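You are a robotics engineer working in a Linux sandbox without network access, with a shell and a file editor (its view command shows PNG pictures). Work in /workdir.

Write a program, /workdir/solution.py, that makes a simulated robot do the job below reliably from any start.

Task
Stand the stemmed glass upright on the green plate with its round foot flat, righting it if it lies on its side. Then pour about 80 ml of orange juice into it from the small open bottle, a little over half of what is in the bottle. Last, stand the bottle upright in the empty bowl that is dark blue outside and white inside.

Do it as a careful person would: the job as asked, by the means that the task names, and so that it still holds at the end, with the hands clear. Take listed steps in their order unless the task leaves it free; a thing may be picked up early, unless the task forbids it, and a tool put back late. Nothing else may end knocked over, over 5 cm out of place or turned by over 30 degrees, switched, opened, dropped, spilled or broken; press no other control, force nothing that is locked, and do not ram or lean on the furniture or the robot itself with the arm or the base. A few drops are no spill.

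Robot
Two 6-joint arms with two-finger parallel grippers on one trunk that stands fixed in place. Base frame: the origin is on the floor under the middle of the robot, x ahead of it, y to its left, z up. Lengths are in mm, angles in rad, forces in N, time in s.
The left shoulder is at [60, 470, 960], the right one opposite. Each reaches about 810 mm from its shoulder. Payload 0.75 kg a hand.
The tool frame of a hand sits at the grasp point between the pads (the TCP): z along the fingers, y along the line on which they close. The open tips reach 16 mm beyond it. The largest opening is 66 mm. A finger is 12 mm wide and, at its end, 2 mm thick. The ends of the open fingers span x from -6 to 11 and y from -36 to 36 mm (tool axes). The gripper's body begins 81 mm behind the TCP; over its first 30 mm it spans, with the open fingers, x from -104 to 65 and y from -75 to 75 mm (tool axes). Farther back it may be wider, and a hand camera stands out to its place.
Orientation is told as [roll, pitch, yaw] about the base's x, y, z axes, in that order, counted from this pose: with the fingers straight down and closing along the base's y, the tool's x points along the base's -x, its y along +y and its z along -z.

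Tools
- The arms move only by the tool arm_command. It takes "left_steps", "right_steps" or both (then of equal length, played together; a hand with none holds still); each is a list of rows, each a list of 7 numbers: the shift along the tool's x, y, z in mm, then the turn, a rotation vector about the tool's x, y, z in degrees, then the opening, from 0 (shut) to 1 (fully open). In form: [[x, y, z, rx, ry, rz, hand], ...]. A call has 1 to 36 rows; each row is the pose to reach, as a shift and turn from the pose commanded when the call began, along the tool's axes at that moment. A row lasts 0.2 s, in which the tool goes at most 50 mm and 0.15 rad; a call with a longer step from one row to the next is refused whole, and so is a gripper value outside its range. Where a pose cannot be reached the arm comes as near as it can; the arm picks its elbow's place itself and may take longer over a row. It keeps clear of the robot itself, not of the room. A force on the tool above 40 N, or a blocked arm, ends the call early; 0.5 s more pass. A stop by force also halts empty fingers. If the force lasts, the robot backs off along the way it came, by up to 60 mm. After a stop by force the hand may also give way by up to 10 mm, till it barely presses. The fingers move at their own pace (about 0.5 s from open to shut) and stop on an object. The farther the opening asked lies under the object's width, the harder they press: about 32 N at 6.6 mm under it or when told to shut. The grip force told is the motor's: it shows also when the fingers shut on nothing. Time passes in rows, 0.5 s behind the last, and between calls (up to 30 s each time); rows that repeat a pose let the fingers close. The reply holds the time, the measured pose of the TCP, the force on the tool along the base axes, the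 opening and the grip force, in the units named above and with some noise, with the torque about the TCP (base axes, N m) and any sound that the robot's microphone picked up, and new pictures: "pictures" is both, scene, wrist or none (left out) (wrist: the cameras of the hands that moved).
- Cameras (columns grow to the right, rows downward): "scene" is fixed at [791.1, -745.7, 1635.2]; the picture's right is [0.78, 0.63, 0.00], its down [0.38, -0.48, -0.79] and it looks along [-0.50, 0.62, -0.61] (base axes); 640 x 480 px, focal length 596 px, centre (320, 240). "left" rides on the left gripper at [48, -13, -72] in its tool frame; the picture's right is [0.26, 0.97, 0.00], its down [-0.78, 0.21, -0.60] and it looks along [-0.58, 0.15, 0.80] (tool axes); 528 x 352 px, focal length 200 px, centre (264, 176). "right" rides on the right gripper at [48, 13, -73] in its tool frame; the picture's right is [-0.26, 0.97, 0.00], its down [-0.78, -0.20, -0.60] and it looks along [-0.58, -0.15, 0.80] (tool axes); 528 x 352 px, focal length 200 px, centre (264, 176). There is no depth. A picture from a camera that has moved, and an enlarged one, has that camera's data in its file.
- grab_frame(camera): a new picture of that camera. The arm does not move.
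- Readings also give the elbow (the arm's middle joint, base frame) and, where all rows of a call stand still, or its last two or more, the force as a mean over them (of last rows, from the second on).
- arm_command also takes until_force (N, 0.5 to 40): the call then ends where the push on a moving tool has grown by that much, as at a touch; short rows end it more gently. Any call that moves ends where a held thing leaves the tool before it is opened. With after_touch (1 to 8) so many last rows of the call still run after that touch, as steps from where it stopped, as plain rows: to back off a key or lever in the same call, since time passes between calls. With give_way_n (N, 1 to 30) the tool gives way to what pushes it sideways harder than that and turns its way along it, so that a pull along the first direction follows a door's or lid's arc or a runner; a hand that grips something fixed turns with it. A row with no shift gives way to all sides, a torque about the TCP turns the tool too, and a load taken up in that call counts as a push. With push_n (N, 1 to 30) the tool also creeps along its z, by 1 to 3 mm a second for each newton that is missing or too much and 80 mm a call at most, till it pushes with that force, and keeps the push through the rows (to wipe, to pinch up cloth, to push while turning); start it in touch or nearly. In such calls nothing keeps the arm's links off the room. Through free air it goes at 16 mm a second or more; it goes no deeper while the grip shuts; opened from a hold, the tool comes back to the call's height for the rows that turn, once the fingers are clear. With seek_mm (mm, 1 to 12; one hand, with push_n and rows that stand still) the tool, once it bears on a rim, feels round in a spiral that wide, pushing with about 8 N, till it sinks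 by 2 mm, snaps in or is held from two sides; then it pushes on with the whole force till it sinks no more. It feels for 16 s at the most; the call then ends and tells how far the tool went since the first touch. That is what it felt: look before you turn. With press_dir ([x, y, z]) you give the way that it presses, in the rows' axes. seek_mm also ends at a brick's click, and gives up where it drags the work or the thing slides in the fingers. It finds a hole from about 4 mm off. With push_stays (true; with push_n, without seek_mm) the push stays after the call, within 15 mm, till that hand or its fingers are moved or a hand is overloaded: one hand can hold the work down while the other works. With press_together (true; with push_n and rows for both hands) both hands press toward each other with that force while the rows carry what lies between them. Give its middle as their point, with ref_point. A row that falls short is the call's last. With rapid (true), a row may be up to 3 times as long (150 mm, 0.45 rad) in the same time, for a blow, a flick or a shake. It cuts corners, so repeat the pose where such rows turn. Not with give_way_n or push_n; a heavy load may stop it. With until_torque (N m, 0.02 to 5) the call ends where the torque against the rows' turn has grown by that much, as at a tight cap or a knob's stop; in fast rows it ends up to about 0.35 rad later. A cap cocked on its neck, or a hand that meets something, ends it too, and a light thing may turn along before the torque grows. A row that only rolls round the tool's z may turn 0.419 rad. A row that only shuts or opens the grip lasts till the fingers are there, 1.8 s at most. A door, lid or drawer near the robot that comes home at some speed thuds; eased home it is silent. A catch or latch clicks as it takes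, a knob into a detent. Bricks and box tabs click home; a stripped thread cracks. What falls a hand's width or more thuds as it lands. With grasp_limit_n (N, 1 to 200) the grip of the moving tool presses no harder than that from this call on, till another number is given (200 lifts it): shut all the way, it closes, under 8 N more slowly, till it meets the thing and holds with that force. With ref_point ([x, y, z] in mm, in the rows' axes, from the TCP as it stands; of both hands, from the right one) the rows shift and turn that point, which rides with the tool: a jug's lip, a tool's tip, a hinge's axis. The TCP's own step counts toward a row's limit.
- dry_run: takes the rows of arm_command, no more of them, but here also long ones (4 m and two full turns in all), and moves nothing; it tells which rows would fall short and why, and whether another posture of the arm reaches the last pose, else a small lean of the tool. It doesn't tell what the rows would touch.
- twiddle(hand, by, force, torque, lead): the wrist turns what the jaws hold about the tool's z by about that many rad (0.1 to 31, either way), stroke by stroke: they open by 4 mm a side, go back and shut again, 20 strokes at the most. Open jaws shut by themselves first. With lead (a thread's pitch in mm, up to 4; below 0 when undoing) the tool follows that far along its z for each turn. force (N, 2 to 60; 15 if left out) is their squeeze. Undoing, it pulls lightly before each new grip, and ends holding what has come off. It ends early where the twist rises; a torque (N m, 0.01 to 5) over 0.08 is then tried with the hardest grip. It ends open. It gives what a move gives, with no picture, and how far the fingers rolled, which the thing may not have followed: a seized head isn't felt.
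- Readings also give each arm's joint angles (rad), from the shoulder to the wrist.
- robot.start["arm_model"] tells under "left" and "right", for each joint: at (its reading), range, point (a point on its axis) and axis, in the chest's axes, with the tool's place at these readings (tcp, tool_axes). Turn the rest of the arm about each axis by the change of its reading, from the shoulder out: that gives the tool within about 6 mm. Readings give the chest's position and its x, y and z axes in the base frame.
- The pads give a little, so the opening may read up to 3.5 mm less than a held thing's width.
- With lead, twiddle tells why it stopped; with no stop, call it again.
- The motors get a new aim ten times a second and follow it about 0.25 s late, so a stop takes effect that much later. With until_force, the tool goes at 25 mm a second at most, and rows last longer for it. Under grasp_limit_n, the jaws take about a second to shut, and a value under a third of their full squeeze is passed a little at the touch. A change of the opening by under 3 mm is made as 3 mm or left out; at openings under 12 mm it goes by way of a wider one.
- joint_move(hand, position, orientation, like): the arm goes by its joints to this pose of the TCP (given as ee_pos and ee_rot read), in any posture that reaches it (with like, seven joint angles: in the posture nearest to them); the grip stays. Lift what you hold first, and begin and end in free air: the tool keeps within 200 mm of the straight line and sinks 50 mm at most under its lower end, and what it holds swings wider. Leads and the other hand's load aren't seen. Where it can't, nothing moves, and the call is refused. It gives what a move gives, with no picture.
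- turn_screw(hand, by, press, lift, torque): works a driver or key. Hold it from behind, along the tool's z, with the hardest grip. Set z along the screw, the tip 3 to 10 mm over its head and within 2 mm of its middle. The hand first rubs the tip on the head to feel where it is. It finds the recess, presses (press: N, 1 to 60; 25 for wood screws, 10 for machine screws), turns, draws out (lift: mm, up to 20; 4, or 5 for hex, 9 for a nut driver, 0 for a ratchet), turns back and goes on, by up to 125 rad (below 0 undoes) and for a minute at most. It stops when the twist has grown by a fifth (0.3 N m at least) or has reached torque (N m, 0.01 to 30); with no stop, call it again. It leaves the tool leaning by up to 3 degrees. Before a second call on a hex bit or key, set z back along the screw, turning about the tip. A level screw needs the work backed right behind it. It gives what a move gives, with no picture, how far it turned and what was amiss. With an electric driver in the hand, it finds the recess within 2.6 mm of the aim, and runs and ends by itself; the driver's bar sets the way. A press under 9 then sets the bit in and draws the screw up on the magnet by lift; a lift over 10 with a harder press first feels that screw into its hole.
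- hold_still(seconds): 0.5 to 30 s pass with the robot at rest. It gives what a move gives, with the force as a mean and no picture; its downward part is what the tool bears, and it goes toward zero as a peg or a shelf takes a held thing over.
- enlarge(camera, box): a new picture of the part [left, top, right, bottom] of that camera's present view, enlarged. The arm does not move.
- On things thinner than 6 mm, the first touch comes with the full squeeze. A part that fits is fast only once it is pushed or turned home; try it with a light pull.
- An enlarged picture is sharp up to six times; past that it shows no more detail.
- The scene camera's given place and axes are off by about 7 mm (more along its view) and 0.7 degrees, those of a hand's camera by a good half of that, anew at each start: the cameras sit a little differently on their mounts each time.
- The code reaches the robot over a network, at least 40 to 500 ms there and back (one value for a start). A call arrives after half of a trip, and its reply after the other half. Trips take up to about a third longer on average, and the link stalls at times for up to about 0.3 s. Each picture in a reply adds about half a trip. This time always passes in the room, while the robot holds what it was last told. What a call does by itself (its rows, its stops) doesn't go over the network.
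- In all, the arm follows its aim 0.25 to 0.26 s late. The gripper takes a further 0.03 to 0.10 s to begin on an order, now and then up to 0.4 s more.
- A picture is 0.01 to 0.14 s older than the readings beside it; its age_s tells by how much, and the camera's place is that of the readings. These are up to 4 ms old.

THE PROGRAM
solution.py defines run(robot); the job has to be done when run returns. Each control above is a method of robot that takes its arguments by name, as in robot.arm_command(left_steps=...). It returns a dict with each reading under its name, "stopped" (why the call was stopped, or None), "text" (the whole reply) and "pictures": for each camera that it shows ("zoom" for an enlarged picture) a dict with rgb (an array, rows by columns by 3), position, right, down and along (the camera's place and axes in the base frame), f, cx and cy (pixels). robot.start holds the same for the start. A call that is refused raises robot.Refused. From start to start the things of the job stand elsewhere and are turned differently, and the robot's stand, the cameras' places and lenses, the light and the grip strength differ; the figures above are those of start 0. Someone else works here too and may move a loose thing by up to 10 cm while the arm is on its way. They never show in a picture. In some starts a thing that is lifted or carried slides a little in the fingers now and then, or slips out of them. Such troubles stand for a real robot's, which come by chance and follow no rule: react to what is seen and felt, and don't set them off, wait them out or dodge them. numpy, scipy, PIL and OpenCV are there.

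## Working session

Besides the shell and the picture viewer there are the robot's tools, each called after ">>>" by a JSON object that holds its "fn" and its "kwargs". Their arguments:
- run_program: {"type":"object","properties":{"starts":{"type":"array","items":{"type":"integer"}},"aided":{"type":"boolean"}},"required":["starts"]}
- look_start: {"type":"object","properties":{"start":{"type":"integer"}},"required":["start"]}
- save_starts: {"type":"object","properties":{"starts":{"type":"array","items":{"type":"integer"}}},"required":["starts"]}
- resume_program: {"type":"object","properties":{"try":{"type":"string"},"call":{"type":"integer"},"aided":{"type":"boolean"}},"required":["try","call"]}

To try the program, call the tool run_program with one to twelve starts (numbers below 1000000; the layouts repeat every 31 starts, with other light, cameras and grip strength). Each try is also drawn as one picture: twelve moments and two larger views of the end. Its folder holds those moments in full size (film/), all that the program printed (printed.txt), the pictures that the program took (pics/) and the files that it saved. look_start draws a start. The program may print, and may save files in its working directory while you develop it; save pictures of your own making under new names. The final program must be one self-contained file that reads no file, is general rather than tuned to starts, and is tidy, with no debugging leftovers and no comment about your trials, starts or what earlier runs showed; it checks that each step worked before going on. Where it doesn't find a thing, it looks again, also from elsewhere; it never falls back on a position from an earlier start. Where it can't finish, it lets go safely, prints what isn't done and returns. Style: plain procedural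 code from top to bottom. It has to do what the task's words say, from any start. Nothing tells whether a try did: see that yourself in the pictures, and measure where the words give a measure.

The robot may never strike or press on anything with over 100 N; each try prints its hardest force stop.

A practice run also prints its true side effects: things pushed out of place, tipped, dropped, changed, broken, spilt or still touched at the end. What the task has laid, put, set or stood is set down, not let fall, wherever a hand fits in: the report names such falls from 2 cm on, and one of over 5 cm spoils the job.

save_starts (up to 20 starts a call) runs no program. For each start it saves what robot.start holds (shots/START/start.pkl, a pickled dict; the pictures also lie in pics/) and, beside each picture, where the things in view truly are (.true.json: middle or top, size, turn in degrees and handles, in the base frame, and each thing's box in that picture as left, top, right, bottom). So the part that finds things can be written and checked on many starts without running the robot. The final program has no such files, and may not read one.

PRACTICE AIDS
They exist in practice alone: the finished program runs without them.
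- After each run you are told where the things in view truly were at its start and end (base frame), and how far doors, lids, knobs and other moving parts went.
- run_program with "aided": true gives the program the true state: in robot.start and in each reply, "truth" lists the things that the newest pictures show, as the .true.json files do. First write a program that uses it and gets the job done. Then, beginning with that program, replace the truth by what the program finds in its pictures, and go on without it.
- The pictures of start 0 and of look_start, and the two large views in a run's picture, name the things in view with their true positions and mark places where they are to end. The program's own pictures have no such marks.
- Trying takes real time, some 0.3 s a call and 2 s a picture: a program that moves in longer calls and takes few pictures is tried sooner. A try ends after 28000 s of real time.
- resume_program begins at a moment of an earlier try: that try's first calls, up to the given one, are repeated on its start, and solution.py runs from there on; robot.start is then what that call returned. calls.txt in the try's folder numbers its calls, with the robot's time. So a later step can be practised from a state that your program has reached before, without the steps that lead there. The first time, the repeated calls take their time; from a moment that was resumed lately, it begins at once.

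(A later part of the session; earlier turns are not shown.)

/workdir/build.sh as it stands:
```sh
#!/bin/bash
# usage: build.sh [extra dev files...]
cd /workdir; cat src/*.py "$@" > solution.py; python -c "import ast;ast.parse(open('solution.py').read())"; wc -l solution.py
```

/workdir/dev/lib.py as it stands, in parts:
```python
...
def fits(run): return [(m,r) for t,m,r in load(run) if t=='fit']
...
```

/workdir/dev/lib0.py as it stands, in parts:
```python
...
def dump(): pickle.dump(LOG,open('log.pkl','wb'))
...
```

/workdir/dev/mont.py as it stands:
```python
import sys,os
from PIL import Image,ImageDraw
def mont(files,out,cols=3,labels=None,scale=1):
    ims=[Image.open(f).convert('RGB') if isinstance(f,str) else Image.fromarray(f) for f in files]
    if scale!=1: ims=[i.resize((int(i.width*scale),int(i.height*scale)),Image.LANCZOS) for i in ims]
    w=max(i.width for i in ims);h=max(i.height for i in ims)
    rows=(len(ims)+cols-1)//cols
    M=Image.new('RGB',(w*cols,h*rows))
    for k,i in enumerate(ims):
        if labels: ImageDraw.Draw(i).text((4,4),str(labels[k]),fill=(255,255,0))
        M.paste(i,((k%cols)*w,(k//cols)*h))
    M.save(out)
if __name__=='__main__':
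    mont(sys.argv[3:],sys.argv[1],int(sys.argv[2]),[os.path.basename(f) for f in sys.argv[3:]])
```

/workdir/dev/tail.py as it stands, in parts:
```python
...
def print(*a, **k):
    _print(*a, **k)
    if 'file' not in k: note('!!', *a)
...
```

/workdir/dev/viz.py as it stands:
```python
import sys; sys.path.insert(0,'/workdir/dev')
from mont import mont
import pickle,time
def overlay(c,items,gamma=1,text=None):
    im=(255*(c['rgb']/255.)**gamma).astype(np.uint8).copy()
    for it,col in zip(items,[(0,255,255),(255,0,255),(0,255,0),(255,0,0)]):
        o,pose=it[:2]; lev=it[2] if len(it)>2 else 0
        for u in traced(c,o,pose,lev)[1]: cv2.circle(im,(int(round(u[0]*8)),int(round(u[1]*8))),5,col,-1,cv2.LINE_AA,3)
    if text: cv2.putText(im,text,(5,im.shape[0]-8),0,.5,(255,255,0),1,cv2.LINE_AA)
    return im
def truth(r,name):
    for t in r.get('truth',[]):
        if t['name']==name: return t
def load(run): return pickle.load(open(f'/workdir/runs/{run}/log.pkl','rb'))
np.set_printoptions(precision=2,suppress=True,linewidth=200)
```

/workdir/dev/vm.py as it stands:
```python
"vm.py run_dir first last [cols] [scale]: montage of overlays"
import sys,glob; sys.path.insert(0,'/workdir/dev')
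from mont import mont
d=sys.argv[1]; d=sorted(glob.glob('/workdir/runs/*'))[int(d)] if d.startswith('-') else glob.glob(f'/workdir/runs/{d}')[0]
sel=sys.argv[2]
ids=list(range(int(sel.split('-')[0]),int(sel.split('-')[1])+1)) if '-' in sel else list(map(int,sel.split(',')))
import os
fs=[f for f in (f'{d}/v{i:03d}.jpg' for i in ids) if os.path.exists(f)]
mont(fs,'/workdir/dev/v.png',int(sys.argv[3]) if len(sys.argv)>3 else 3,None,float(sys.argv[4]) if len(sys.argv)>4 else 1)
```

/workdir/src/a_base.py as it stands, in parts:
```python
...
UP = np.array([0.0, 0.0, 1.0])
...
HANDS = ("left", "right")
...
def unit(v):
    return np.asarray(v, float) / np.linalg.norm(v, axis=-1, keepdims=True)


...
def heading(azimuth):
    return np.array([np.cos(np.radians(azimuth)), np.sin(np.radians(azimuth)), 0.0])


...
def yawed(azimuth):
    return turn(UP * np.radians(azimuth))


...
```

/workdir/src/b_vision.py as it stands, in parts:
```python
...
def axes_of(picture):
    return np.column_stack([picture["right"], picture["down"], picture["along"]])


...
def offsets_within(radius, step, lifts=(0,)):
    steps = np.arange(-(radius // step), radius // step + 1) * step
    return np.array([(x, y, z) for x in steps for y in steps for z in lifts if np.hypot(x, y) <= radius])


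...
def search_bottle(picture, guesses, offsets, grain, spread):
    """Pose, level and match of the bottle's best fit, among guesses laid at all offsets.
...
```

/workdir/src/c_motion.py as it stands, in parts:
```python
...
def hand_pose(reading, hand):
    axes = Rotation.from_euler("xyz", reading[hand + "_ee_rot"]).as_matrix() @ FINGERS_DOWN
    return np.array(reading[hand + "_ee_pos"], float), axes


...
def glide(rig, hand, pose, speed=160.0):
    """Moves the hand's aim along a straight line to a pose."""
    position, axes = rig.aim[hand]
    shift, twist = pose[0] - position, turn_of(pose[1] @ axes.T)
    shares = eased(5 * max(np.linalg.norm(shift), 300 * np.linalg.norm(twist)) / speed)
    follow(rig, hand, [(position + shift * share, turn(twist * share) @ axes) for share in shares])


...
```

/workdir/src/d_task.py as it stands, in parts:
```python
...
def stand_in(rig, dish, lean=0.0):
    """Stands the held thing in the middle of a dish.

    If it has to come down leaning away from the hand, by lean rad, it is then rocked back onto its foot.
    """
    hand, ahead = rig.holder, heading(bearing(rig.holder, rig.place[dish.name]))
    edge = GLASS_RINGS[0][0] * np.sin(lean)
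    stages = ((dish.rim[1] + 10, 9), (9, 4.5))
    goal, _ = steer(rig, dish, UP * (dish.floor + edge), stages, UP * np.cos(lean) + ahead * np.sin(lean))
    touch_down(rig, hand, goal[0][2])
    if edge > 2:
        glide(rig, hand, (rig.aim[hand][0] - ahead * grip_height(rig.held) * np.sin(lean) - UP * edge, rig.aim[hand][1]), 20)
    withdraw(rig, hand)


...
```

View /workdir/dev/v.png

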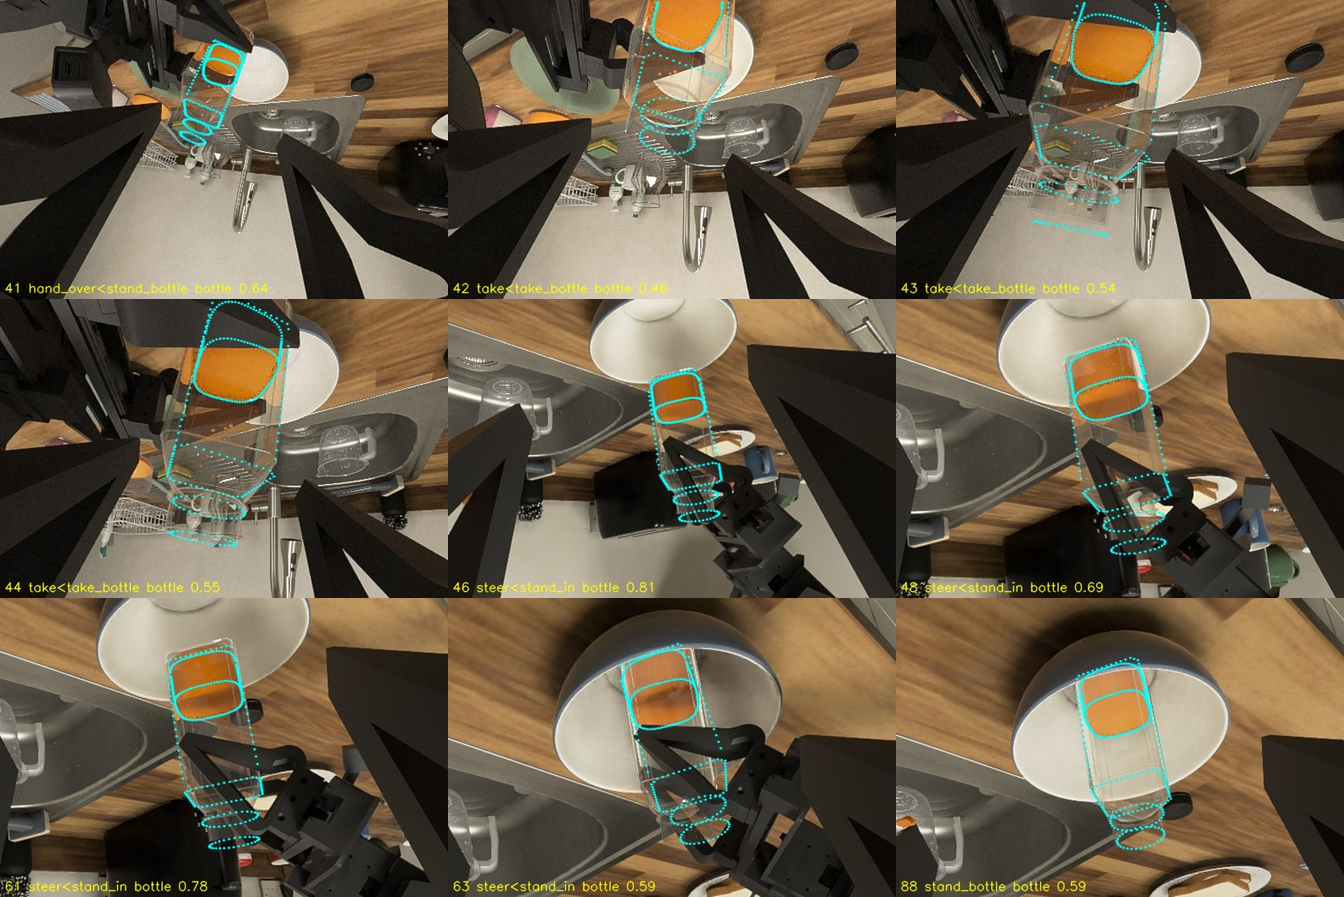

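```bash
cd /workdir && cat > dev/lg.py <<'E'
"lg.py run [from_call] [to_call] [-m]: compact log (fits, notes; -m adds moves)"
import sys,re,glob
d=glob.glob(f'/workdir/runs/{sys.argv[1]}')[0]; a=[x for x in sys.argv[2:] if not x.startswith('-')]
lo=int(a[0]) if a else 0; hi=int(a[1]) if len(a)>1 else 10**9; mv='-m' in sys.argv; n=0
for l in open(d+'/dbg.txt'):
    l=l.rstrip(); m=re.match(r'#(\d+)',l)
    if m: n=int(m.group(1))
    if not lo<=n<=hi: continue
    if m and not mv: continue
    if ' dish ' in l and '-d' not in sys.argv: continue
    if 'touch_down' in l and '-t' not in sys.argv: continue
    l=re.sub(r'stops so far.*','',l); l=re.sub(r'\(\d+\.\ds\) ','',l); l=re.sub(r'(\d)\.(?=[\s\]])',r'\1',l); l=re.sub(r'\[\s+','[',l); l=re.sub(r'\s+',' ',l); l=l.replace('search ','').replace('np.float64','')
    l=re.sub(r'<\w+','',l); l=re.sub(r'(\.\d\d)\d+',r'\1',l)
    if m: l=re.sub(r'\] \[[^\]]*\] F','] F',l); l=re.sub(r'^(#\d+) [\d.]+',r'\1',l); l=re.sub(r'w ([\d.]+) [\d.]+',r'w\1',l)
    print(l[:170])
E
python dev/lg.py 016_start2 35 125; python dev/lg.py 016_start4 40 140
```

```text
 v16 seek_bottle bottle [461.1 286.3 904.6] tilt 2.4 az -76 yaw 40.7 level 69.8 m 0.79 off [2 10 5]
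 v17 pick_bottle bottle [453.2 273.6 898.7] tilt 2.3 az 20 yaw 44.4 level 70.1 m 0.80 off [-4 1 -1]
 v18 take bottle [456 272.4 897.4] tilt 3.0 az 5 yaw 41.2 level 70.1 m 0.73 off [-1 -1 -3]
 v19 take bottle [457.1 271.6 898.1] tilt 2.9 az 8 yaw 42.5 level 70.2 m 0.74 off [0 -2 -2]
 v20 hand_over bottle [404.5 60.8 1009.4] tilt 1.0 az 122 yaw 48.5 level 70.1 m 1.08 off [78 -39 -34]
 v21 take bottle [365.4 92.6 1056.3] tilt 4.7 az 31 yaw 53.4 level 70.0 m 0.72 off [44 -6 12]
 v22 take bottle [348.1 93.4 1038.8] tilt 7.1 az -27 yaw 53.2 level 70.1 m 0.96 off [28 -12 -6]
 v23 take bottle [353.8 90.5 1038.5] tilt 6.9 az -77 yaw 51.5 level 70.1 m 0.96 off [28 -18 -6]
 v24 take bottle [362.6 92.6 1038.8] tilt 6.5 az -52 yaw 51.1 level 70.0 m 0.85 off [40 -14 -6]
!! While pouring the juice: the fingers did not get in line with the bottle.
 v25 hand_over bottle [401 64.2 1010.7] tilt 4.3 az -107 yaw 44.1 level 70.1 m 1.07 off [73 -43 -33]
 v26 take bottle [364.3 90.7 1054.9] tilt 8.5 az 12 yaw 50.4 level 70.0 m 0.75 off [47 -9 9]
 v27 take bottle [345.5 94.1 1042.9] tilt 8.3 az -51 yaw 49.3 level 70.0 m 0.91 off [21 -15 -5]
 v28 take bottle [354.2 91.9 1040.2] tilt 9.7 az -73 yaw 49.8 level 70.2 m 0.87 off [30 -18 -7]
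 v29 take bottle [356.7 91 1039.5] tilt 9.8 az -80 yaw 49.6 level 70.1 m 0.88 off [32 -20 -7]
 v31 glass_on_plate glass [552.6 -169.9 904.7] tilt 0.6 az 87 yaw 0.0 level 0.0 m 0.37 off [3 11 -1]
 v33 steer bottle [460.1 -66.3 1128.5] tilt 6.4 az 28 yaw 41.5 level 70.2 m 0.86 off [-1 6 -1]
 v35 steer bottle [476.2 -91.7 1106.7] tilt 4.0 az 6 yaw 42.8 level 70.0 m 0.74 off [2 3 -1]
 v37 steer bottle [482.3 -95.6 1065.4] tilt 11.2 az 135 yaw 39.8 level 70.6 m 0.67 off [-5 8 0]
 v39 steer bottle [480.9 -95.8 1060.6] tilt 5.2 az 129 yaw 40.2 level 70.4 m 0.72 off [-7 11 2]
 v41 steer bottle [483 -94.8 1061 ] tilt 3.1 az 135 yaw 41.0 level 70.2 m 0.70 off [-6 13 3]
 v42 measure_juice bottle [503.5 -120.8 1057.3] tilt 10.2 az -80 yaw 37.4 level 61.2 m 0.83 off [18 -27 -2]
 POURED 0.0 level 70.1 full ((61.22), (70.05)) held [4 -3 31.9] [-0.1 0.4 -2.5]
 v19 glass_on_plate glass [506.9 -189.3 906.4] tilt 0.6 az 51 yaw 89.9 level 0.0 m 0.27 off [5 -1 0]
 v20 seek_bottle bottle [379.7 194 884.3] tilt 1.5 az 119 yaw 25.9 level 71.1 m 0.89 off [-0 -19 -16]
 v21 pick_bottle bottle [385.1 220.3 898.3] tilt 3.1 az -136 yaw 26.3 level 69.6 m 0.75 off [4 4 -2]
 v22 take bottle [381.9 217.6 897.2] tilt 3.1 az -144 yaw 21.4 level 70.2 m 0.76 off [0 2 -3]
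 v23 take bottle [382.1 215.6 898.2] tilt 3.1 az -167 yaw 22.7 level 70.1 m 0.72 off [-0 1 -2]
 v24 hand_over bottle [318.4 118.6 1046.1] tilt 4.9 az -67 yaw 51.7 level 69.7 m 1.12 off [-8 13 5]
 v25 take bottle [320.6 115.4 1045.8] tilt 3.7 az -67 yaw 53.0 level 69.7 m 0.98 off [-8 12 4]
 v26 take bottle [319.6 110.8 1042.6] tilt 2.5 az -67 yaw 54.3 level 69.7 m 0.88 off [-9 8 1]
 v28 glass_on_plate glass [503.7 -187.7 906.9] tilt 0.5 az -5 yaw 90.0 level 0.0 m 0.31 off [2 0 1]
 v30 steer bottle [432.9 -108.1 1135.7] tilt 8.4 az -1 yaw 38.9 level 69.7 m 0.87 off [5 3 1]
 v32 steer bottle [435.5 -124.5 1106.1] tilt 4.9 az 102 yaw 36.6 level 70.1 m 0.80 off [10 -2 -0]
 v34 steer bottle [431.1 -112.9 1108.6] tilt 0.2 az 63 yaw 37.9 level 70.2 m 0.78 off [10 -1 1]
 v36 steer bottle [431.5 -115.8 1063.7] tilt 2.9 az 120 yaw 36.3 level 70.2 m 0.72 off [9 1 1]
 v37 measure_juice bottle [420.3 -104.4 1059.8] tilt 5.2 az 177 yaw 45.2 level 68.7 m 0.81 off [-6 10 -2]
 POURED 0.0 level 69.6 full ((68.71), (69.62)) held [1.6 0.2 36.3] [0.5 2.9 -1.6]
 TIPPED v38 read 74.7 az -45 {'name': 'juice bottle', 'centre': [443.0, -134.0, 1098.0], 'size': [49.0, 48.0, 128.0], 'yaw': -134.0, 'tilt': 78, 'foot_top_z': [1060.0, 11
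 v39 measure_juice bottle [419.9 -106 1052.6] tilt 4.3 az 159 yaw 43.3 level 61.8 m 0.90 off [-6 10 -5]
 POURED 13.5 level 62.7 full ((68.71), (69.62)) held [1.7 0.2 37.1] [2.3 3.6 -1.8]
 v41 steer bottle [434.5 -119.9 1057.6] tilt 9.1 az 127 yaw 35.6 level 62.7 m 0.71 off [6 2 -0]
 v43 steer bottle [435.2 -117.9 1066.6] tilt 5.4 az 131 yaw 37.2 level 62.9 m 0.65 off [6 3 0]
 v45 steer bottle [429.8 -121.1 1066.1] tilt 5.2 az 84 yaw 39.1 level 62.3 m 0.68 off [7 4 1]
 v47 steer bottle [439.3 -124.2 1060.3] tilt 7.4 az 147 yaw 35.2 level 63.1 m 0.64 off [8 0 -1]
 v49 steer bottle [437.4 -120.8 1071.8] tilt 14.7 az 124 yaw 37.3 level 62.5 m 0.54 off [5 6 2]
 v51 steer bottle [436.4 -127.9 1065.5] tilt 11.0 az -90 yaw 34.9 level 62.6 m 0.49 off [10 -18 3]
 v53 steer bottle [426 -99.9 1052.9] tilt 10.6 az -26 yaw 39.8 level 62.2 m 0.58 off [16 -9 -3]
```

```bash
cd /workdir && python dev/lg.py 016_start2 50 72 -m; python - <<'E'
import pickle,numpy as np
np.set_printoptions(precision=2,suppress=True,linewidth=200)
L=pickle.load(open('/workdir/runs/016_start2/log.pkl','rb'))
n=0
for t,m,r in L:
    if t in('fit','start'): continue
    n+=1
    if 50<=n<=70 and 'right_joint angles' in r: print(n,m['_name'],np.array(r['right_joint angles']),np.array(r['right_ft_torque']))
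E
python dev/vm.py 016_start2 20-25 3 0.8
```

```text
#50 lift l at [466.5 270.4 1122.4] err [2.6 -0.7 -18.3] F [-4 0 -10] w47.7 q4,5 0.36 1.16
#51 hand_over l at [330.2 103.1 1121.6] err [-1.3 2.6 -9.1] F [-6 13 -11] w47.7 q4,5 -0.26 1.04
#52 hand_over r at [246.2 0.5 1073.5] err [-0.1 -2.1 -7 ] F [-1 -12 0] w65.7 q4,5 0.76 -0.73
 v20 hand_over bottle [404.5 60.8 1009.4] tilt 1.0 az 122 yaw 48.5 level 70.1 m 1.08 off [78 -39 -34]
#54 take r at [346.7 -3.4 1042.7] err [-1.2 -1.1 -6.1] F [-9 -12 -0] w65.7 q4,5 0.45 -0.67
#55 settle r at [347.3 -2.6 1045.1] err [-1.7 -1.5 -9.9] F [-6 -7 -1] w65.7 q4,5 0.44 -0.67
 v21 take bottle [365.4 92.6 1056.3] tilt 4.7 az 31 yaw 53.4 level 70.0 m 0.72 off [44 -6 12]
#57 take r at [345.1 54.1 1082.7] err [4.5 -3.3 -14.5] F [-10 -23 -4] w65.1 q4,5 0.65 -0.37
#58 settle r at [339 60.8 1091.6] err [2.8 0.1 -20.2] F [-3 -7 -5] w65.7 q4,5 0.66 -0.36
#59 settle r at [338.9 60.7 1091.6] err [1.1 3.5 -25.8] F [1 1 -5] w65.7 q4,5 0.69 -0.36
#60 settle r at [340 60.7 1094.9] err [0.4 6.8 -28.2] F [6 15 -2] w65.7 q4,5 0.64 -0.36
 v22 take bottle [348.1 93.4 1038.8] tilt 7.1 az -27 yaw 53.2 level 70.1 m 0.96 off [28 -12 -6]
#62 settle r at [327.7 51.4 1082.7] err [3.4 3.7 -22.5] F [7 15 -2] w65.7 q4,5 0.56 -0.52
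#63 settle r at [324.8 52.8 1083.1] err [3.4 2.1 -16.4] F [4 8 -2] w65.7 q4,5 0.53 -0.52
#64 settle r at [323.8 52.7 1081 ] err [2.5 0.3 -12.5] F [2 7 -0] w65.7 q4,5 0.54 -0.52
 v23 take bottle [353.8 90.5 1038.5] tilt 6.9 az -77 yaw 51.5 level 70.1 m 0.96 off [28 -18 -6]
#66 settle r at [325.4 49.7 1081.4] err [1.7 -0.2 -3.5] F [2 1 7] w65.7 q4,5 0.48 -0.68
#67 settle r at [325.1 50.8 1072.8] err [0.5 0.3 -3.1] F [1 1 6] w65.7 q4,5 0.46 -0.70
 v24 take bottle [362.6 92.6 1038.8] tilt 6.5 az -52 yaw 51.1 level 70.0 m 0.85 off [40 -14 -6]
!! While pouring the juice: the fingers did not get in line with the bottle.
#70 withdraw r at [324.7 51.1 1068.8] err [0.1 0.6 -15.1] F [-2 -6 -4] w65.7 q4,5 0.47 -0.68
#71 withdraw r at [253.5 -40.8 1078.9] err [2.8 3 -16.2] F [6 13 -4] w65.7 q4,5 0.59 -0.79
#72 rest r at [233.3 -258.8 1167.2] err [3.3 1.2 -2.8] F [6 7 5] w65.7 q4,5 0.02 0.30
50 arm_command [ 0.89 -1.01  0.    2.47  0.02  0.3  -0.01] [-0.04  0.02 -0.02]
51 arm_command [ 0.89 -1.01  0.    2.47  0.02  0.3  -0.02] [ 0.   -0.02 -0.02]
52 joint_move [ 1.38  0.06  0.    2.13  0.76 -0.73 -0.58] [-0.3   0.21  0.31]
54 arm_command [ 1.12  0.2   0.    2.04  0.45 -0.67 -0.37] [ 0.29 -0.24 -0.24]
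55 arm_command [ 1.11  0.2   0.    2.04  0.44 -0.67 -0.36] [ 0.17 -0.08 -0.14]
57 arm_command [ 1.15  0.24  0.    1.76  0.65 -0.37 -0.56] [ 0.12 -0.34 -0.02]
58 arm_command [ 1.16  0.24  0.    1.74  0.66 -0.36 -0.56] [-0.01  0.02  0.04]
59 arm_command [ 1.16  0.24  0.    1.74  0.69 -0.36 -0.6 ] [-0.19  0.11  0.23]
60 arm_command [ 1.16  0.24  0.    1.74  0.64 -0.36 -0.55] [-0.29  0.38  0.18]
62 arm_command [ 1.19  0.24  0.    1.84  0.56 -0.52 -0.37] [-0.32  0.33  0.2 ]
63 arm_command [ 1.19  0.24  0.    1.84  0.53 -0.52 -0.33] [ 0.16 -0.16 -0.12]
64 arm_command [ 1.19  0.24  0.    1.84  0.54 -0.52 -0.34] [ 0.37 -0.1  -0.27]
66 arm_command [ 1.2   0.27  0.    1.87  0.48 -0.68 -0.31] [-0.36  0.33  0.14]
67 arm_command [ 1.2   0.29  0.    1.88  0.46 -0.7  -0.29] [-0.37  0.34  0.14]
69 hold_still [ 1.2   0.29  0.    1.88  0.46 -0.7  -0.29] [-0.32  0.31  0.12]
70 arm_command [ 1.2   0.29  0.    1.88  0.47 -0.68 -0.3 ] [ 0.3  -0.27 -0.13]
```

View /workdir/dev/v.png

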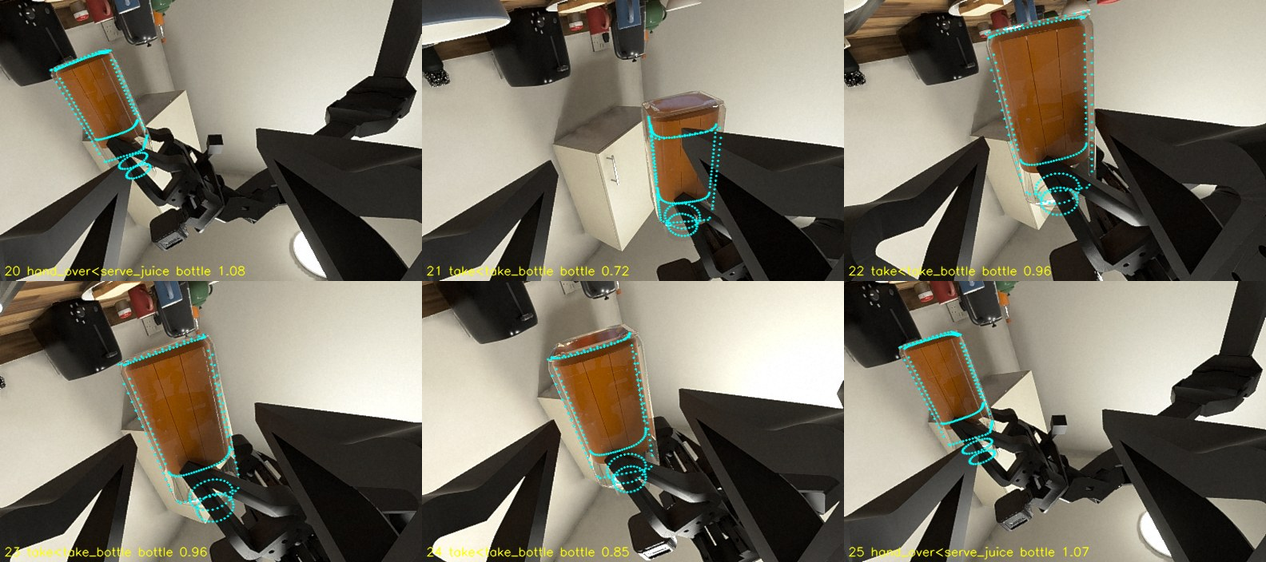

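```bash
cd /workdir && python - <<'E'
exec(open('dev/lib.py').read())
np.set_printoptions(precision=2,suppress=True,linewidth=200)
L=load('016_start2'); n=0
for t,m,r in L:
    if t=='start': continue
    if t=='fit':
        if 50<=n<=68: print('   fit cam',m['picture']['position'],m['picture']['along'])
        continue
    n+=1
    if 52<=n<=56:
        print(n,m['_name'],r.get('time'),[k for k in r if k not in('pictures','text')][:4]); 
        if n in (52,53): print(r['text'][:1500])
        for k,p in r.get('pictures',{}).items(): print('   ',k,np.array(p['position']),np.array(p['along']),p.get('age_s'),p['f'])
E
```

```text
52 joint_move 78.0 ['stopped', 'time', 'left_ee_pos', 'left_ee_rot']
time: 78.0
left_ee_pos: [329.6, 102.4, 1122.2]
left_ee_rot: [0.019, -0.644, -0.69]
left_contact_force: [-4.9, 11.8, -9.3]
left_ft_torque: [-0.3, -0.07, -0.06]
left_grip_width: 47.7
left_gripper_force: 31.1
left_joint angles: [1.035, -0.054, 0.0, 1.562, -0.258, 1.04, 0.414]
left_elbow: [82.1, 432.9, 1263.0]
right_ee_pos: [246.2, 0.5, 1073.5]
right_ee_rot: [0.452, -1.524, 0.447]
right_contact_force: [-0.8, -11.5, 0.1]
right_ft_torque: [-0.3, 0.21, 0.31]
right_grip_width: 65.7
right_gripper_force: 0.2
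right_joint angles: [1.375, 0.056, 0.0, 2.135, 0.761, -0.726, -0.576]
right_elbow: [75.0, -395.0, 1256.0]
chest position: [0.0, -0.1, 959.8]
chest axes: [[1.0, 0.0, 0.0], [0.0, 1.0, 0.0], [0.0, 0.0, 1.0]]
53 enlarge None ['stopped', '1.30 times; it has an f, cx and cy of its own', 'truth']
1.30 times; it has an f, cx and cy of its own
    zoom [ 188.4  -48.5 1028.5] [0.64 0.54 0.54] 0.033 260.5
   fit cam [ 188.63  -53.53 1023.33] [0.64 0.54 0.54]
54 arm_command 80.9 ['stopped', 'time', 'left_ee_pos', 'left_ee_rot']
55 arm_command 81.9 ['stopped', 'time', 'left_ee_pos', 'left_ee_rot']
56 enlarge None ['stopped', '1.29 times; it has an f, cx and cy of its own', 'truth']
    zoom [ 288.3  -50.  1000.2] [0.65 0.53 0.54] 0.026 259.5
   fit cam [288.44 -55.22 994.93] [0.65 0.53 0.54]
   fit cam [ 282.42    1.99 1050.3 ] [0.64 0.6  0.48]
   fit cam [ 263.22    0.04 1032.97] [0.68 0.53 0.51]
   fit cam [ 267.89    2.56 1016.67] [0.64 0.48 0.6 ]
```

```bash
cd /workdir && cat > dev/manh.py <<'E'
exec(open('/workdir/dev/lib.py').read())
np.set_printoptions(precision=2,suppress=True,linewidth=200)
lsd=cv2.createLineSegmentDetector()
def manhattan(p):
    g=cv2.cvtColor(p['rgb'],cv2.COLOR_RGB2GRAY); g=(255*(g/255)**.7).astype(np.uint8)
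    s=lsd.detect(g)[0].reshape(-1,4); ln=np.hypot(s[:,0]-s[:,2],s[:,1]-s[:,3]); s,ln=s[ln>14],ln[ln>14]
    ray=lambda u:np.column_stack([u[:,0]+.5-p['cx'],u[:,1]+.5-p['cy'],np.full(len(u),p['f'])])@axes_of(p).T
    n=unit(np.cross(ray(s[:,:2]),ray(s[:,2:])))
    gr=np.radians(np.arange(-16,16.1,1.)); G=np.stack(np.meshgrid(gr,gr,gr),-1).reshape(-1,3)
    def sc(G,w):
        R=Rotation.from_rotvec(G).as_matrix(); d=np.abs(np.einsum('gij,nj->gni',R,n)).min(2)
        return (np.exp(-.5*(d/np.radians(w))**2)*np.minimum(ln,80)).sum(1)
    a=sc(G,.8); b=G[a.argmax()]; G2=b+G/10; a2=sc(G2,.4)
    return np.degrees(G2[a2.argmax()]), a.max()/a.mean()
if __name__=='__main__':
    L=load(sys.argv[1]); n=0; rd=L[0][2]
    for t,m,r in L:
        if t=='fit': continue
        if t!='start': n+=1
        if 'right_joint angles' in r: rd=r
        if t=='start': pics=[(k,r['pictures'][k]) for k in HANDS]
        elif m['_name']=='enlarge' and m['camera']==sys.argv[2] and int(sys.argv[3])<=n<=int(sys.argv[4]): pics=[(m['camera'],r['pictures']['zoom'])]
        else: continue
        for k,p in pics:
            e,q=manhattan(p); print(n,k[0],t[:14],'q',np.array(rd[k+'_joint angles'])[[0,1,3,4,5,6]],'corr',e.round(1),'q %.1f'%q)
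E
python dev/manh.py 016_start2 right 0 130
```

```text
0 l start q [ 0.   -0.34  1.58  0.    1.9   0.  ] corr [ 0.4 -1.5 -2.8] q 6.7
0 r start q [-0.   -0.34  1.58  0.    1.9   0.  ] corr [-4.7 -1.4 -0.5] q 6.9
6 r pick_glass<sta q [ 0.31  0.47  0.86 -0.16  1.88 -1.33] corr [-4.8 -1.5  0.1] q 6.2
9 r take<pick_glas q [ 0.22  0.35  1.25 -0.06  1.55 -1.36] corr [-4.9 -1.9  1.3] q 5.8
11 r take<pick_glas q [ 0.21  0.38  1.35 -0.07  1.43 -1.35] corr [-4.8 -6.6  1.7] q 4.2
53 r hand_over<serv q [ 1.38  0.06  2.13  0.76 -0.73 -0.58] corr [  3.3  -4.  -13.9] q 4.6
56 r take<take_bott q [ 1.11  0.2   2.04  0.44 -0.67 -0.36] corr [-0.4 -4.4  4.7] q 4.0
61 r take<take_bott q [ 1.16  0.24  1.74  0.64 -0.36 -0.55] corr [ 0.4 -6.8  7.6] q 4.7
65 r take<take_bott q [ 1.19  0.24  1.84  0.54 -0.52 -0.34] corr [-2.2 -7.9 -2.4] q 4.1
68 r take<take_bott q [ 1.2   0.29  1.88  0.46 -0.7  -0.29] corr [-6.3 -2.3 -8.4] q 4.3
77 r hand_over<serv q [ 1.38  0.06  2.13  0.77 -0.73 -0.58] corr [-0.1 -3.4 -7.2] q 4.1
80 r take<take_bott q [ 1.18  0.26  2.03  0.57 -0.84 -0.39] corr [-0.4 -4.1  5.2] q 4.4
85 r take<take_bott q [ 1.18  0.23  1.71  0.95 -0.36 -0.79] corr [ -1.2 -10.9   2.3] q 4.1
89 r take<take_bott q [ 1.24  0.27  1.84  0.67 -0.64 -0.42] corr [-5.9 -6.8 -5. ] q 3.4
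92 r take<take_bott q [ 1.21  0.3   1.87  0.51 -0.73 -0.28] corr [-7.2 -5.3 -4.4] q 3.4
123 r measure_juice< q [ 0.65  0.19  1.96 -0.   -0.64  0.2 ] corr [-9.7 -7.4  6.4] q 3.2
130 r measure_juice< q [ 0.66  0.2   1.95 -0.01 -0.65  0.21] corr [-0.2  6.5 -9.9] q 3.6
```

```bash
cd /workdir && python - <<'E'
exec(open('dev/lib.py').read())
np.set_printoptions(precision=1,suppress=True,linewidth=200)
F={m['v']:(m,r) for m,r in fits('016_start2')}
sift=cv2.SIFT_create(contrastThreshold=0.01)
def feats(p):
    g=cv2.cvtColor(p['rgb'],cv2.COLOR_RGB2GRAY); g=cv2.resize((255*(g/255)**.7).astype(np.uint8),None,fx=2,fy=2)
    k,d=sift.detectAndCompute(g,None); u=np.array([x.pt for x in k])/2
    return unit(np.column_stack([u[:,0]-p['cx'],u[:,1]-p['cy'],np.full(len(u),p['f'])]))@axes_of(p).T,d,u
a=F[20][0]['picture']; ra,da,ua=feats(a)
for v in range(21,30):
    b=F[v][0]['picture']; rb,db,ub=feats(b)
    M=[m for m,n in cv2.BFMatcher().knnMatch(da,db,k=2) if m.distance<.75*n.distance]
    i=np.array([m.queryIdx for m in M]); j=np.array([m.trainIdx for m in M])
    # points at ~ wall x=1000
    t=(1000-a['position'][0])/ra[i,0]; P=a['position']+ra[i]*t[:,None]; e=unit(P-b['position'])
    ok=(np.linalg.norm(ua[i]-ub[j],axis=1)>6)&(t>0)&(t<1500)
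    d=np.degrees(np.cross(e[ok],rb[j][ok]))
    print(v,ok.sum(),np.median(d,0),np.median(np.abs(d-np.median(d,0)),0),'cam',b['position'])
print({k:(v['centre']) for k,v in F[20][0]['truth'].items()}, a['position'])
for v in range(20,30):
    m,r=F[v]; c=m['picture']['position']; t=np.array(m['truth']['juice bottle']['centre']); e=r['pose'][0]+r['pose'][1][:,2]*64
    print(v,t,np.degrees(np.cross(unit(t-c),unit(e-c))),np.linalg.norm(t-c).round(),np.linalg.norm(e-c).round())
E
```

```text
21 89 [ 3.2 -3.1  6.2] [1.1 0.4 1.8] cam [288.4 -55.2 994.9]
22 74 [ 2.5 -2.5 10. ] [2.7 6.1 3.9] cam [ 282.4    2.  1050.3]
23 117 [ 3.7 -2.9  8.3] [0.9 0.7 0.9] cam [ 263.2    0.  1033. ]
24 68 [ 3.3 -3.4  7.2] [ 4.2 12.4  3.6] cam [ 267.9    2.6 1016.7]
25 39 [ 0.1 -0.5  1.3] [4.2 8.2 4.4] cam [ 188.3  -51.6 1023.9]
26 87 [ 3.2 -3.1  6.1] [2.3 1.8 3.2] cam [277.4 -40.8 987.9]
27 75 [ 2.3 -3.6 10.5] [2.6 7.3 4.7] cam [ 274.3    4.7 1060. ]
28 83 [ 3.2 -3.2  7.9] [1.8 1.4 1.6] cam [ 255.     8.1 1025.8]
29 65 [ 3.5 -3.8  7.4] [4.5 6.5 2.3] cam [ 266.1    6.6 1017.3]
{'coupe glass': [550.0, -180.0, 983.0], 'side plate': [548.0, -180.0, 910.0], 'juice bottle': [326.0, 101.0, 1107.0], 'cereal bowl': [565.0, 60.0, 934.0], 'lid': [530.0, -530.0, 1007.0], 'tea tin': [530.0, -530.0, 956.0], 'bottle cap': [620.0, 240.0, 908.0], 'spray rocker': [847.0, -34.0, 1151.0], 'pause button': [856.0, -40.0, 1177.0], 'sponge': [775.0, -401.0, 914.0], 'cut glass carafe': [894.0, -271.0, 994.0], 'dish brush': [860.0, -516.0, 917.0], 'spray head': [863.0, -46.0, 1139.0], 'jam spoon': [824.0, 67.0, 764.0], 'slice of bread': [764.0, 510.0, 913.0], 'bread plate': [765.0, 510.0, 910.0], 'top drawer': [634.0, 602.0, 779.0], 'cocktail strainer': [826.0, 134.0, 785.0], 'toaster browning dial': [878.0, 439.0, 940.0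]} [ 188.6  -53.5 1023.3]
20 [ 326.  101. 1107.] [ -2.   11.5 -18. ] 223.0 249.0
21 [ 326.  101. 1108.] [ 3.5  6.2 -9.7] 196.0 212.0
22 [ 327.  102. 1108.] [  0.5   6.9 -12.4] 124.0 125.0
23 [ 327.  101. 1108.] [  2.1   7.2 -11.5] 141.0 142.0
24 [ 327.  101. 1108.] [  1.8  10.  -12. ] 147.0 156.0
25 [ 327.  103. 1108.] [ -1.6  11.3 -18.1] 224.0 244.0
26 [ 327.  102. 1109.] [  3.4   7.3 -10. ] 194.0 210.0
27 [ 330.  102. 1111.] [  1.2   5.2 -11.1] 123.0 122.0
28 [ 327.  100. 1110.] [  2.5   8.2 -11.1] 144.0 148.0
29 [ 327.  100. 1110.] [  3.1   9.1 -11.2] 145.0 146.0
```

```bash
cd /workdir && ls runs | tr '\n' ' '; for d in runs/01[0-3]*; do echo $d $(grep -a -m3 -E "v[0-9]+ (hand_over|take<hand|take<take_b).*off" $d/dbg.txt | head -0) ; grep -a -A8 -m1 -E "hand_over.* r at" $d/dbg.txt | grep -a " v[0-9]" | sed -E 's/.*(tilt [0-9.]+ az -?[0-9]+).*(off .*)/   \1 \2/' ; done 2>/dev/null | head -60
```

```text
003_start3 004_start8 005_start8 006_start0 006_start1 006_start12 006_start14 006_start20 006_start3 006_start5 006_start6 007_start8 008_start8 009_start0 009_start3 010_start0 010_start3 011_start0 012_start0 013_start1 013_start2 013_start3 013_start4 014_start0 014_start1 014_start10 014_start11 014_start2 014_start3 014_start4 014_start5 014_start6 014_start7 014_start8 014_start9 015_start1 015_start2 015_start4 016_start1 016_start2 016_start4 runs/010_start0
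runs/010_start3
runs/011_start0
   v15 search<find_again search bottle [ 328.7  136.6 1029.9] tilt 1.1 az -58 yaw 58.8 level 72.1 match 0.58 (0.5s)
   v16 search<find_again search bottle [ 337.8  142.9 1017.5] tilt 0.8 az -34 yaw 60.2 level 75.8 match 0.39 (0.3s)
runs/012_start0
   v18 hand_over<serve_juice search bottle [ 316.3  117.2 1063.5] tilt 1.2 az 84 yaw 57.6 level 71.3 match 0.75 (0.6s)
   v19 close_on_bottle<hand_over search bottle [ 332.2  115.4 1053.7] tilt 1.0 az 70 yaw 48.9 level 70.5 match 0.78 (0.5s)
   v20 close_on_bottle<hand_over search bottle [ 325.7  107.6 1056.6] tilt 1.0 az -177 yaw 45.4 level 70.6 match 0.75 (0.4s)
runs/013_start1
runs/013_start2
   v17 hand_over<serve_juice search bottle [ 356.5   58.9 1016. ] tilt 1.7 az 101 yaw 56.8 level 70.2 match 0.52 (0.5s)
   v18 close_on_bottle<hand_over search bottle [ 351.9   92.3 1043.8] tilt 1.7 az -31 yaw 52.6 level 70.4 match 0.59 (0.5s)
   v19 close_on_bottle<hand_over search bottle [ 347.   102.2 1048.1] tilt 2.8 az -77 yaw 60.5 level 70.3 match 0.73 (0.4s)
runs/013_start3
runs/013_start4
   v17 hand_over<serve_juice search bottle [ 338.4  143.5 1046.1] tilt 5.4 az -97 yaw 56.8 level 69.6 match 0.89 (0.6s)
   v18 close_on_bottle<hand_over search bottle [ 353.2  162.5 1054.9] tilt 10.4 az -110 yaw 60.9 level 69.4 match 0.73 (0.6s)
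   v19 close_on_bottle<hand_over search bottle [ 352.7  175.1 1044.3] tilt 10.1 az -105 yaw 56.1 level 69.6 match 0.38 (0.4s)
```

```bash
cd /workdir && cat > dev/exp_play.py <<'E'

import pickle
def run(robot):
    rig = SimpleNamespace(robot=robot, reading=robot.start, aim={}, opening={'right':1.0}, mount={}, trim={}, holder=None)
    rig.aim['right'] = (np.array([246.3, 2.6, 1080.5]), hand_pose(robot.start, 'right')[1])
    out = []
    def snap(tag):
        r = robot.grab_frame(camera='right'); out.append((tag, rig.reading, r))
    snap('start')
    rig.reading = robot.hold_still(seconds=2); snap('still')
    base = rig.aim['right']; side = heading(51 - 90)
    for d in (10, 20, 40, 60, 80, 100, 80, 60, 40, 20, 0, -20, 0):
        glide(rig, 'right', (base[0] + side * d, base[1]), 60); snap('side %d' % d)
    for d in (20, 40, 0):
        glide(rig, 'right', (base[0] - UP * d, base[1]), 60); snap('down %d' % d)
    pickle.dump(out, open('exp.pkl', 'wb'))
E
./build.sh dev/exp_play.py; grep -n "^ *5[0-3]" runs/016_start2/calls.txt | cut -c1-120
```

```text
1132 solution.py
50:50 72.3 s arm_command
51:51 76.0 s arm_command
52:52 78.0 s joint_move
53:53 78.2 s enlarge
```

>>> {"fn": "resume_program", "kwargs": {"try": "016_start2", "call": 52, "aided": true}}

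```text
start 2: the program ran to its end; ended at 109 s after 35 calls; force stops 0; side effects: bottle is still touched; picture: runs/017_start2/film.png
truly, at the start (base frame, mm): coupe glass middle [517.0, -382.0, 948.0], turned -160.0 degrees; side plate middle [548.0, -180.0, 910.0], turned 72.0 degrees; juice bottle middle [460.0, 274.0, 964.0], turned -48.0 degrees; cereal bowl middle [565.0, 60.0, 934.0], turned -90.0 degrees; lid middle [530.0, -530.0, 1007.0], turned -90.0 degrees; tea tin middle [530.0, -530.0, 956.0], turned -90.0 degrees
truly, at the end (base frame, mm): coupe glass middle [550.0, -180.0, 983.0], turned -163.0 degrees; side plate middle [548.0, -180.0, 910.0], turned 72.0 degrees; juice bottle middle [327.0, 100.0, 1107.0], turned -40.0 degrees; cereal bowl middle [565.0, 60.0, 934.0], turned -90.0 degrees; bottle cap middle [620.0, 240.0, 908.0], turned -90.0 degrees
truly, parts that move: spray rocker turns from 12 (shut) to 0 (open) degrees: 0 at the start, 0 to 0 on the way, 0 at the end; pause button slides from 3 (shut) to 0 (open) mm: -0 at the start, -0 to -0 on the way, -0 at the end; spray head slides from 0 (shut) to 150 (open) mm: -0 at the start, -0 to -0 on the way, -0 at the end; top drawer slides from 0 (shut) to 475 (open) mm: 0 at the start, 0 to 0 on the way, 0 at the end; toaster browning dial turns from 0 (shut) to 250 (open) degrees: 100 at the start, 100 to 100 on the way, 100 at the end
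```

```bash
cd /workdir && python - <<'E'
exec(open('dev/lib.py').read())
np.set_printoptions(precision=1,suppress=True,linewidth=200)
O=pickle.load(open('runs/017_start2/exp.pkl','rb'))
sift=cv2.SIFT_create(contrastThreshold=0.01)
def feats(p):
    g=cv2.cvtColor(p['rgb'],cv2.COLOR_RGB2GRAY); g=cv2.resize((255*(g/255)**.7).astype(np.uint8),None,fx=2,fy=2)
    k,d=sift.detectAndCompute(g,None); u=np.array([x.pt for x in k])/2
    return unit(np.column_stack([u[:,0]-p['cx'],u[:,1]-p['cy'],np.full(len(u),p['f'])]))@axes_of(p).T,d,u
a=O[0][2]['pictures']['right']; ra,da,ua=feats(a)
for tag,rd,r in O:
    b=r['pictures']['right']; b['position']=np.array(b['position']); rb,db,ub=feats(b)
    M=[m for m,n in cv2.BFMatcher().knnMatch(da,db,k=2) if m.distance<.75*n.distance]
    i=np.array([m.queryIdx for m in M]); j=np.array([m.trainIdx for m in M])
    t=(1000-a['position'][0])/ra[i,0]; P=a['position']+ra[i]*t[:,None]; e=unit(P-b['position'])
    ok=(t>0)&(t<1500)&(ua[i,1]<150)&(ua[i,0]<300)
    d=np.degrees(np.cross(e[ok],rb[j][ok]))
    t=[x for x in r['truth'] if x['name']=='juice bottle'][0]; c=b['position']; t=np.array(t['centre'])
    g=(t-UP*64,yawed(50))
    off=offsets_within(110,6,np.arange(-60,61,6))
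    p,l,m=search_bottle(b,[(g,70)],off,6,(20,20,20,4,4,4,.3)); e2=p[0]+p[1][:,2]*64
    print('%-9s'%tag,np.array2string(np.array(rd['right_joint angles'])[[0,1,3,4,5,6]],precision=2),'rel',np.median(d,0),'dir',np.degrees(np.cross(unit(t-c),unit(e2-c))),'off',(e2-t).round(),'m %.2f'%m)
E
```

```text
start     [ 1.38  0.06  2.13  0.76 -0.73 -0.58] rel [0. 0. 0.] dir [ -1.2  10.4 -17.6] off [ 75. -38. -27.] m 1.09
still     [ 1.38  0.06  2.13  0.77 -0.73 -0.58] rel [ 2.4 -2.1  7.3] dir [ 0.1  4.8 -9.1] off [ 41. -15.  -8.] m 1.13
side 10   [ 1.36  0.06  2.14  0.74 -0.73 -0.56] rel [ 2.6 -2.1  7.3] dir [ 0.3  4.7 -9.3] off [ 39. -16.  -7.] m 1.15
side 20   [ 1.33  0.06  2.15  0.7  -0.71 -0.53] rel [ 2.6 -2.3  7. ] dir [ 0.4  4.8 -9.2] off [ 39. -15.  -6.] m 1.12
side 40   [ 1.27  0.04  2.18  0.62 -0.69 -0.47] rel [ 2.8 -2.2  7.1] dir [ 0.5  4.5 -9.2] off [ 39. -14.  -5.] m 1.07
side 60   [ 1.2   0.02  2.21  0.52 -0.67 -0.39] rel [ 3.  -2.6  6.9] dir [ 0.8  4.  -9.1] off [ 38. -14.  -3.] m 1.10
side 80   [ 1.14  0.    2.23  0.42 -0.64 -0.31] rel [ 2.9 -2.7  6.7] dir [ 1.1  3.7 -9.1] off [ 38. -12.  -0.] m 1.21
side 100  [ 1.08 -0.01  2.25  0.32 -0.63 -0.23] rel [ 3.5 -2.9  6.6] dir [ 0.4  3.7 -9. ] off [47.  5.  4.] m 1.07
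side 80   [ 1.14 -0.01  2.24  0.42 -0.63 -0.31] rel [ 3.2 -2.7  6.5] dir [ 1.   3.5 -8.9] off [ 38. -12.  -0.] m 1.18
side 60   [ 1.2  -0.01  2.22  0.52 -0.65 -0.39] rel [ 3.1 -2.5  7. ] dir [ 0.6  3.6 -9.2] off [ 38. -13.  -2.] m 1.13
side 40   [ 1.26  0.    2.2   0.61 -0.68 -0.46] rel [ 2.7 -2.2  7. ] dir [ 0.2  4.  -9.1] off [ 38. -14.  -5.] m 1.09
side 20   [ 1.32  0.03  2.17  0.7  -0.7  -0.53] rel [ 2.6 -2.   7.3] dir [ 0.1  4.4 -9.1] off [ 39. -14.  -6.] m 1.10
side 0    [ 1.38  0.06  2.13  0.78 -0.73 -0.59] rel [ 2.4 -2.   7.2] dir [-0.1  4.8 -8.9] off [ 40. -15.  -8.] m 1.14
side -20  [ 1.43  0.08  2.09  0.84 -0.75 -0.64] rel [ 2.2 -2.1  7.3] dir [-0.2  5.3 -8.6] off [ 43. -14. -10.] m 1.11
side 0    [ 1.39  0.09  2.12  0.78 -0.73 -0.6 ] rel [ 2.4 -2.3  7.2] dir [-0.3  5.6 -8.9] off [ 46. -11.  -9.] m 1.11
down 20   [ 1.38  0.1   2.14  0.73 -0.77 -0.53] rel [ 2.4 -2.2  6.9] dir [ 0.5  5.3 -9. ] off [ 42. -16.  -7.] m 1.00
down 40   [ 1.38  0.14  2.17  0.68 -0.83 -0.46] rel [ 2.4 -2.5  6.3] dir [ 1.   6.  -8.9] off [ 45. -17.  -6.] m 0.99
down 0    [ 1.38  0.09  2.14  0.77 -0.74 -0.58] rel [ 2.5 -2.4  7.1] dir [ 0.5  5.2 -8.9] off [ 44. -14.  -6.] m 1.06
```

```bash
cd /workdir && cat > dev/exp_play.py <<'E'

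import pickle, time
def run(robot):
    rig = SimpleNamespace(robot=robot, reading=robot.start, aim={}, opening={'right':1.0}, mount={}, trim={}, holder=None)
    rig.aim['right'] = (np.array([246.3, 2.6, 1080.5]), hand_pose(robot.start, 'right')[1])
    out = []
    def snap(tag):
        r = robot.grab_frame(camera='right'); out.append((tag, rig.reading, r))
    def series(name, n):
        for k in range(n):
            snap('%s %d' % (name, k)); time.sleep(0.15)
    series('jm', 8)
    rig.reading = robot.hold_still(seconds=1); snap('still')
    base = rig.aim['right']; side = heading(51 - 90)
    glide(rig, 'right', (base[0] + side * 100, base[1]), 160); series('gl', 4)
    glide(rig, 'right', base, 160); series('back', 4)
    pickle.dump(out, open('exp.pkl', 'wb'))
E
./build.sh dev/exp_play.py
cat > dev/an_play.py <<'E'
exec(open('dev/lib.py').read())
np.set_printoptions(precision=1,suppress=True,linewidth=200)
O=pickle.load(open(sorted(glob.glob('runs/*/exp.pkl'))[-1],'rb'))
for tag,rd,r in O:
    b=r['pictures']['right']; b['position']=np.array(b['position'])
    t=[x for x in r['truth'] if x['name']=='juice bottle'][0]; c=b['position']; t=np.array(t['centre'])
    g=(t-UP*64,yawed(50))
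    off=offsets_within(110,6,np.arange(-60,61,6))
    p,l,m=search_bottle(b,[(g,70)],off,6,(20,20,20,4,4,4,.3)); e2=p[0]+p[1][:,2]*64
    print('%-9s'%tag,r.get('time'),rd['time'],b.get('age_s'),c,'dir',np.degrees(np.cross(unit(t-c),unit(e2-c))),'off',(e2-t).round(),'m %.2f'%m)
E
```

```text
1133 solution.py
```

>>> {"fn": "resume_program", "kwargs": {"try": "016_start2", "call": 52, "aided": true}}

```text
start 2: the program ran to its end; ended at 90 s after 20 calls; force stops 0; side effects: bottle is still touched; picture: runs/018_start2/film.png
truly, at the start (base frame, mm): coupe glass middle [517.0, -382.0, 948.0], turned -160.0 degrees; side plate middle [548.0, -180.0, 910.0], turned 72.0 degrees; juice bottle middle [460.0, 274.0, 964.0], turned -48.0 degrees; cereal bowl middle [565.0, 60.0, 934.0], turned -90.0 degrees; lid middle [530.0, -530.0, 1007.0], turned -90.0 degrees; tea tin middle [530.0, -530.0, 956.0], turned -90.0 degrees
truly, at the end (base frame, mm): coupe glass middle [550.0, -180.0, 983.0], turned -163.0 degrees; side plate middle [548.0, -180.0, 910.0], turned 72.0 degrees; juice bottle middle [327.0, 100.0, 1108.0], turned -40.0 degrees; cereal bowl middle [565.0, 60.0, 934.0], turned -90.0 degrees; bottle cap middle [620.0, 240.0, 908.0], turned -90.0 degrees
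```

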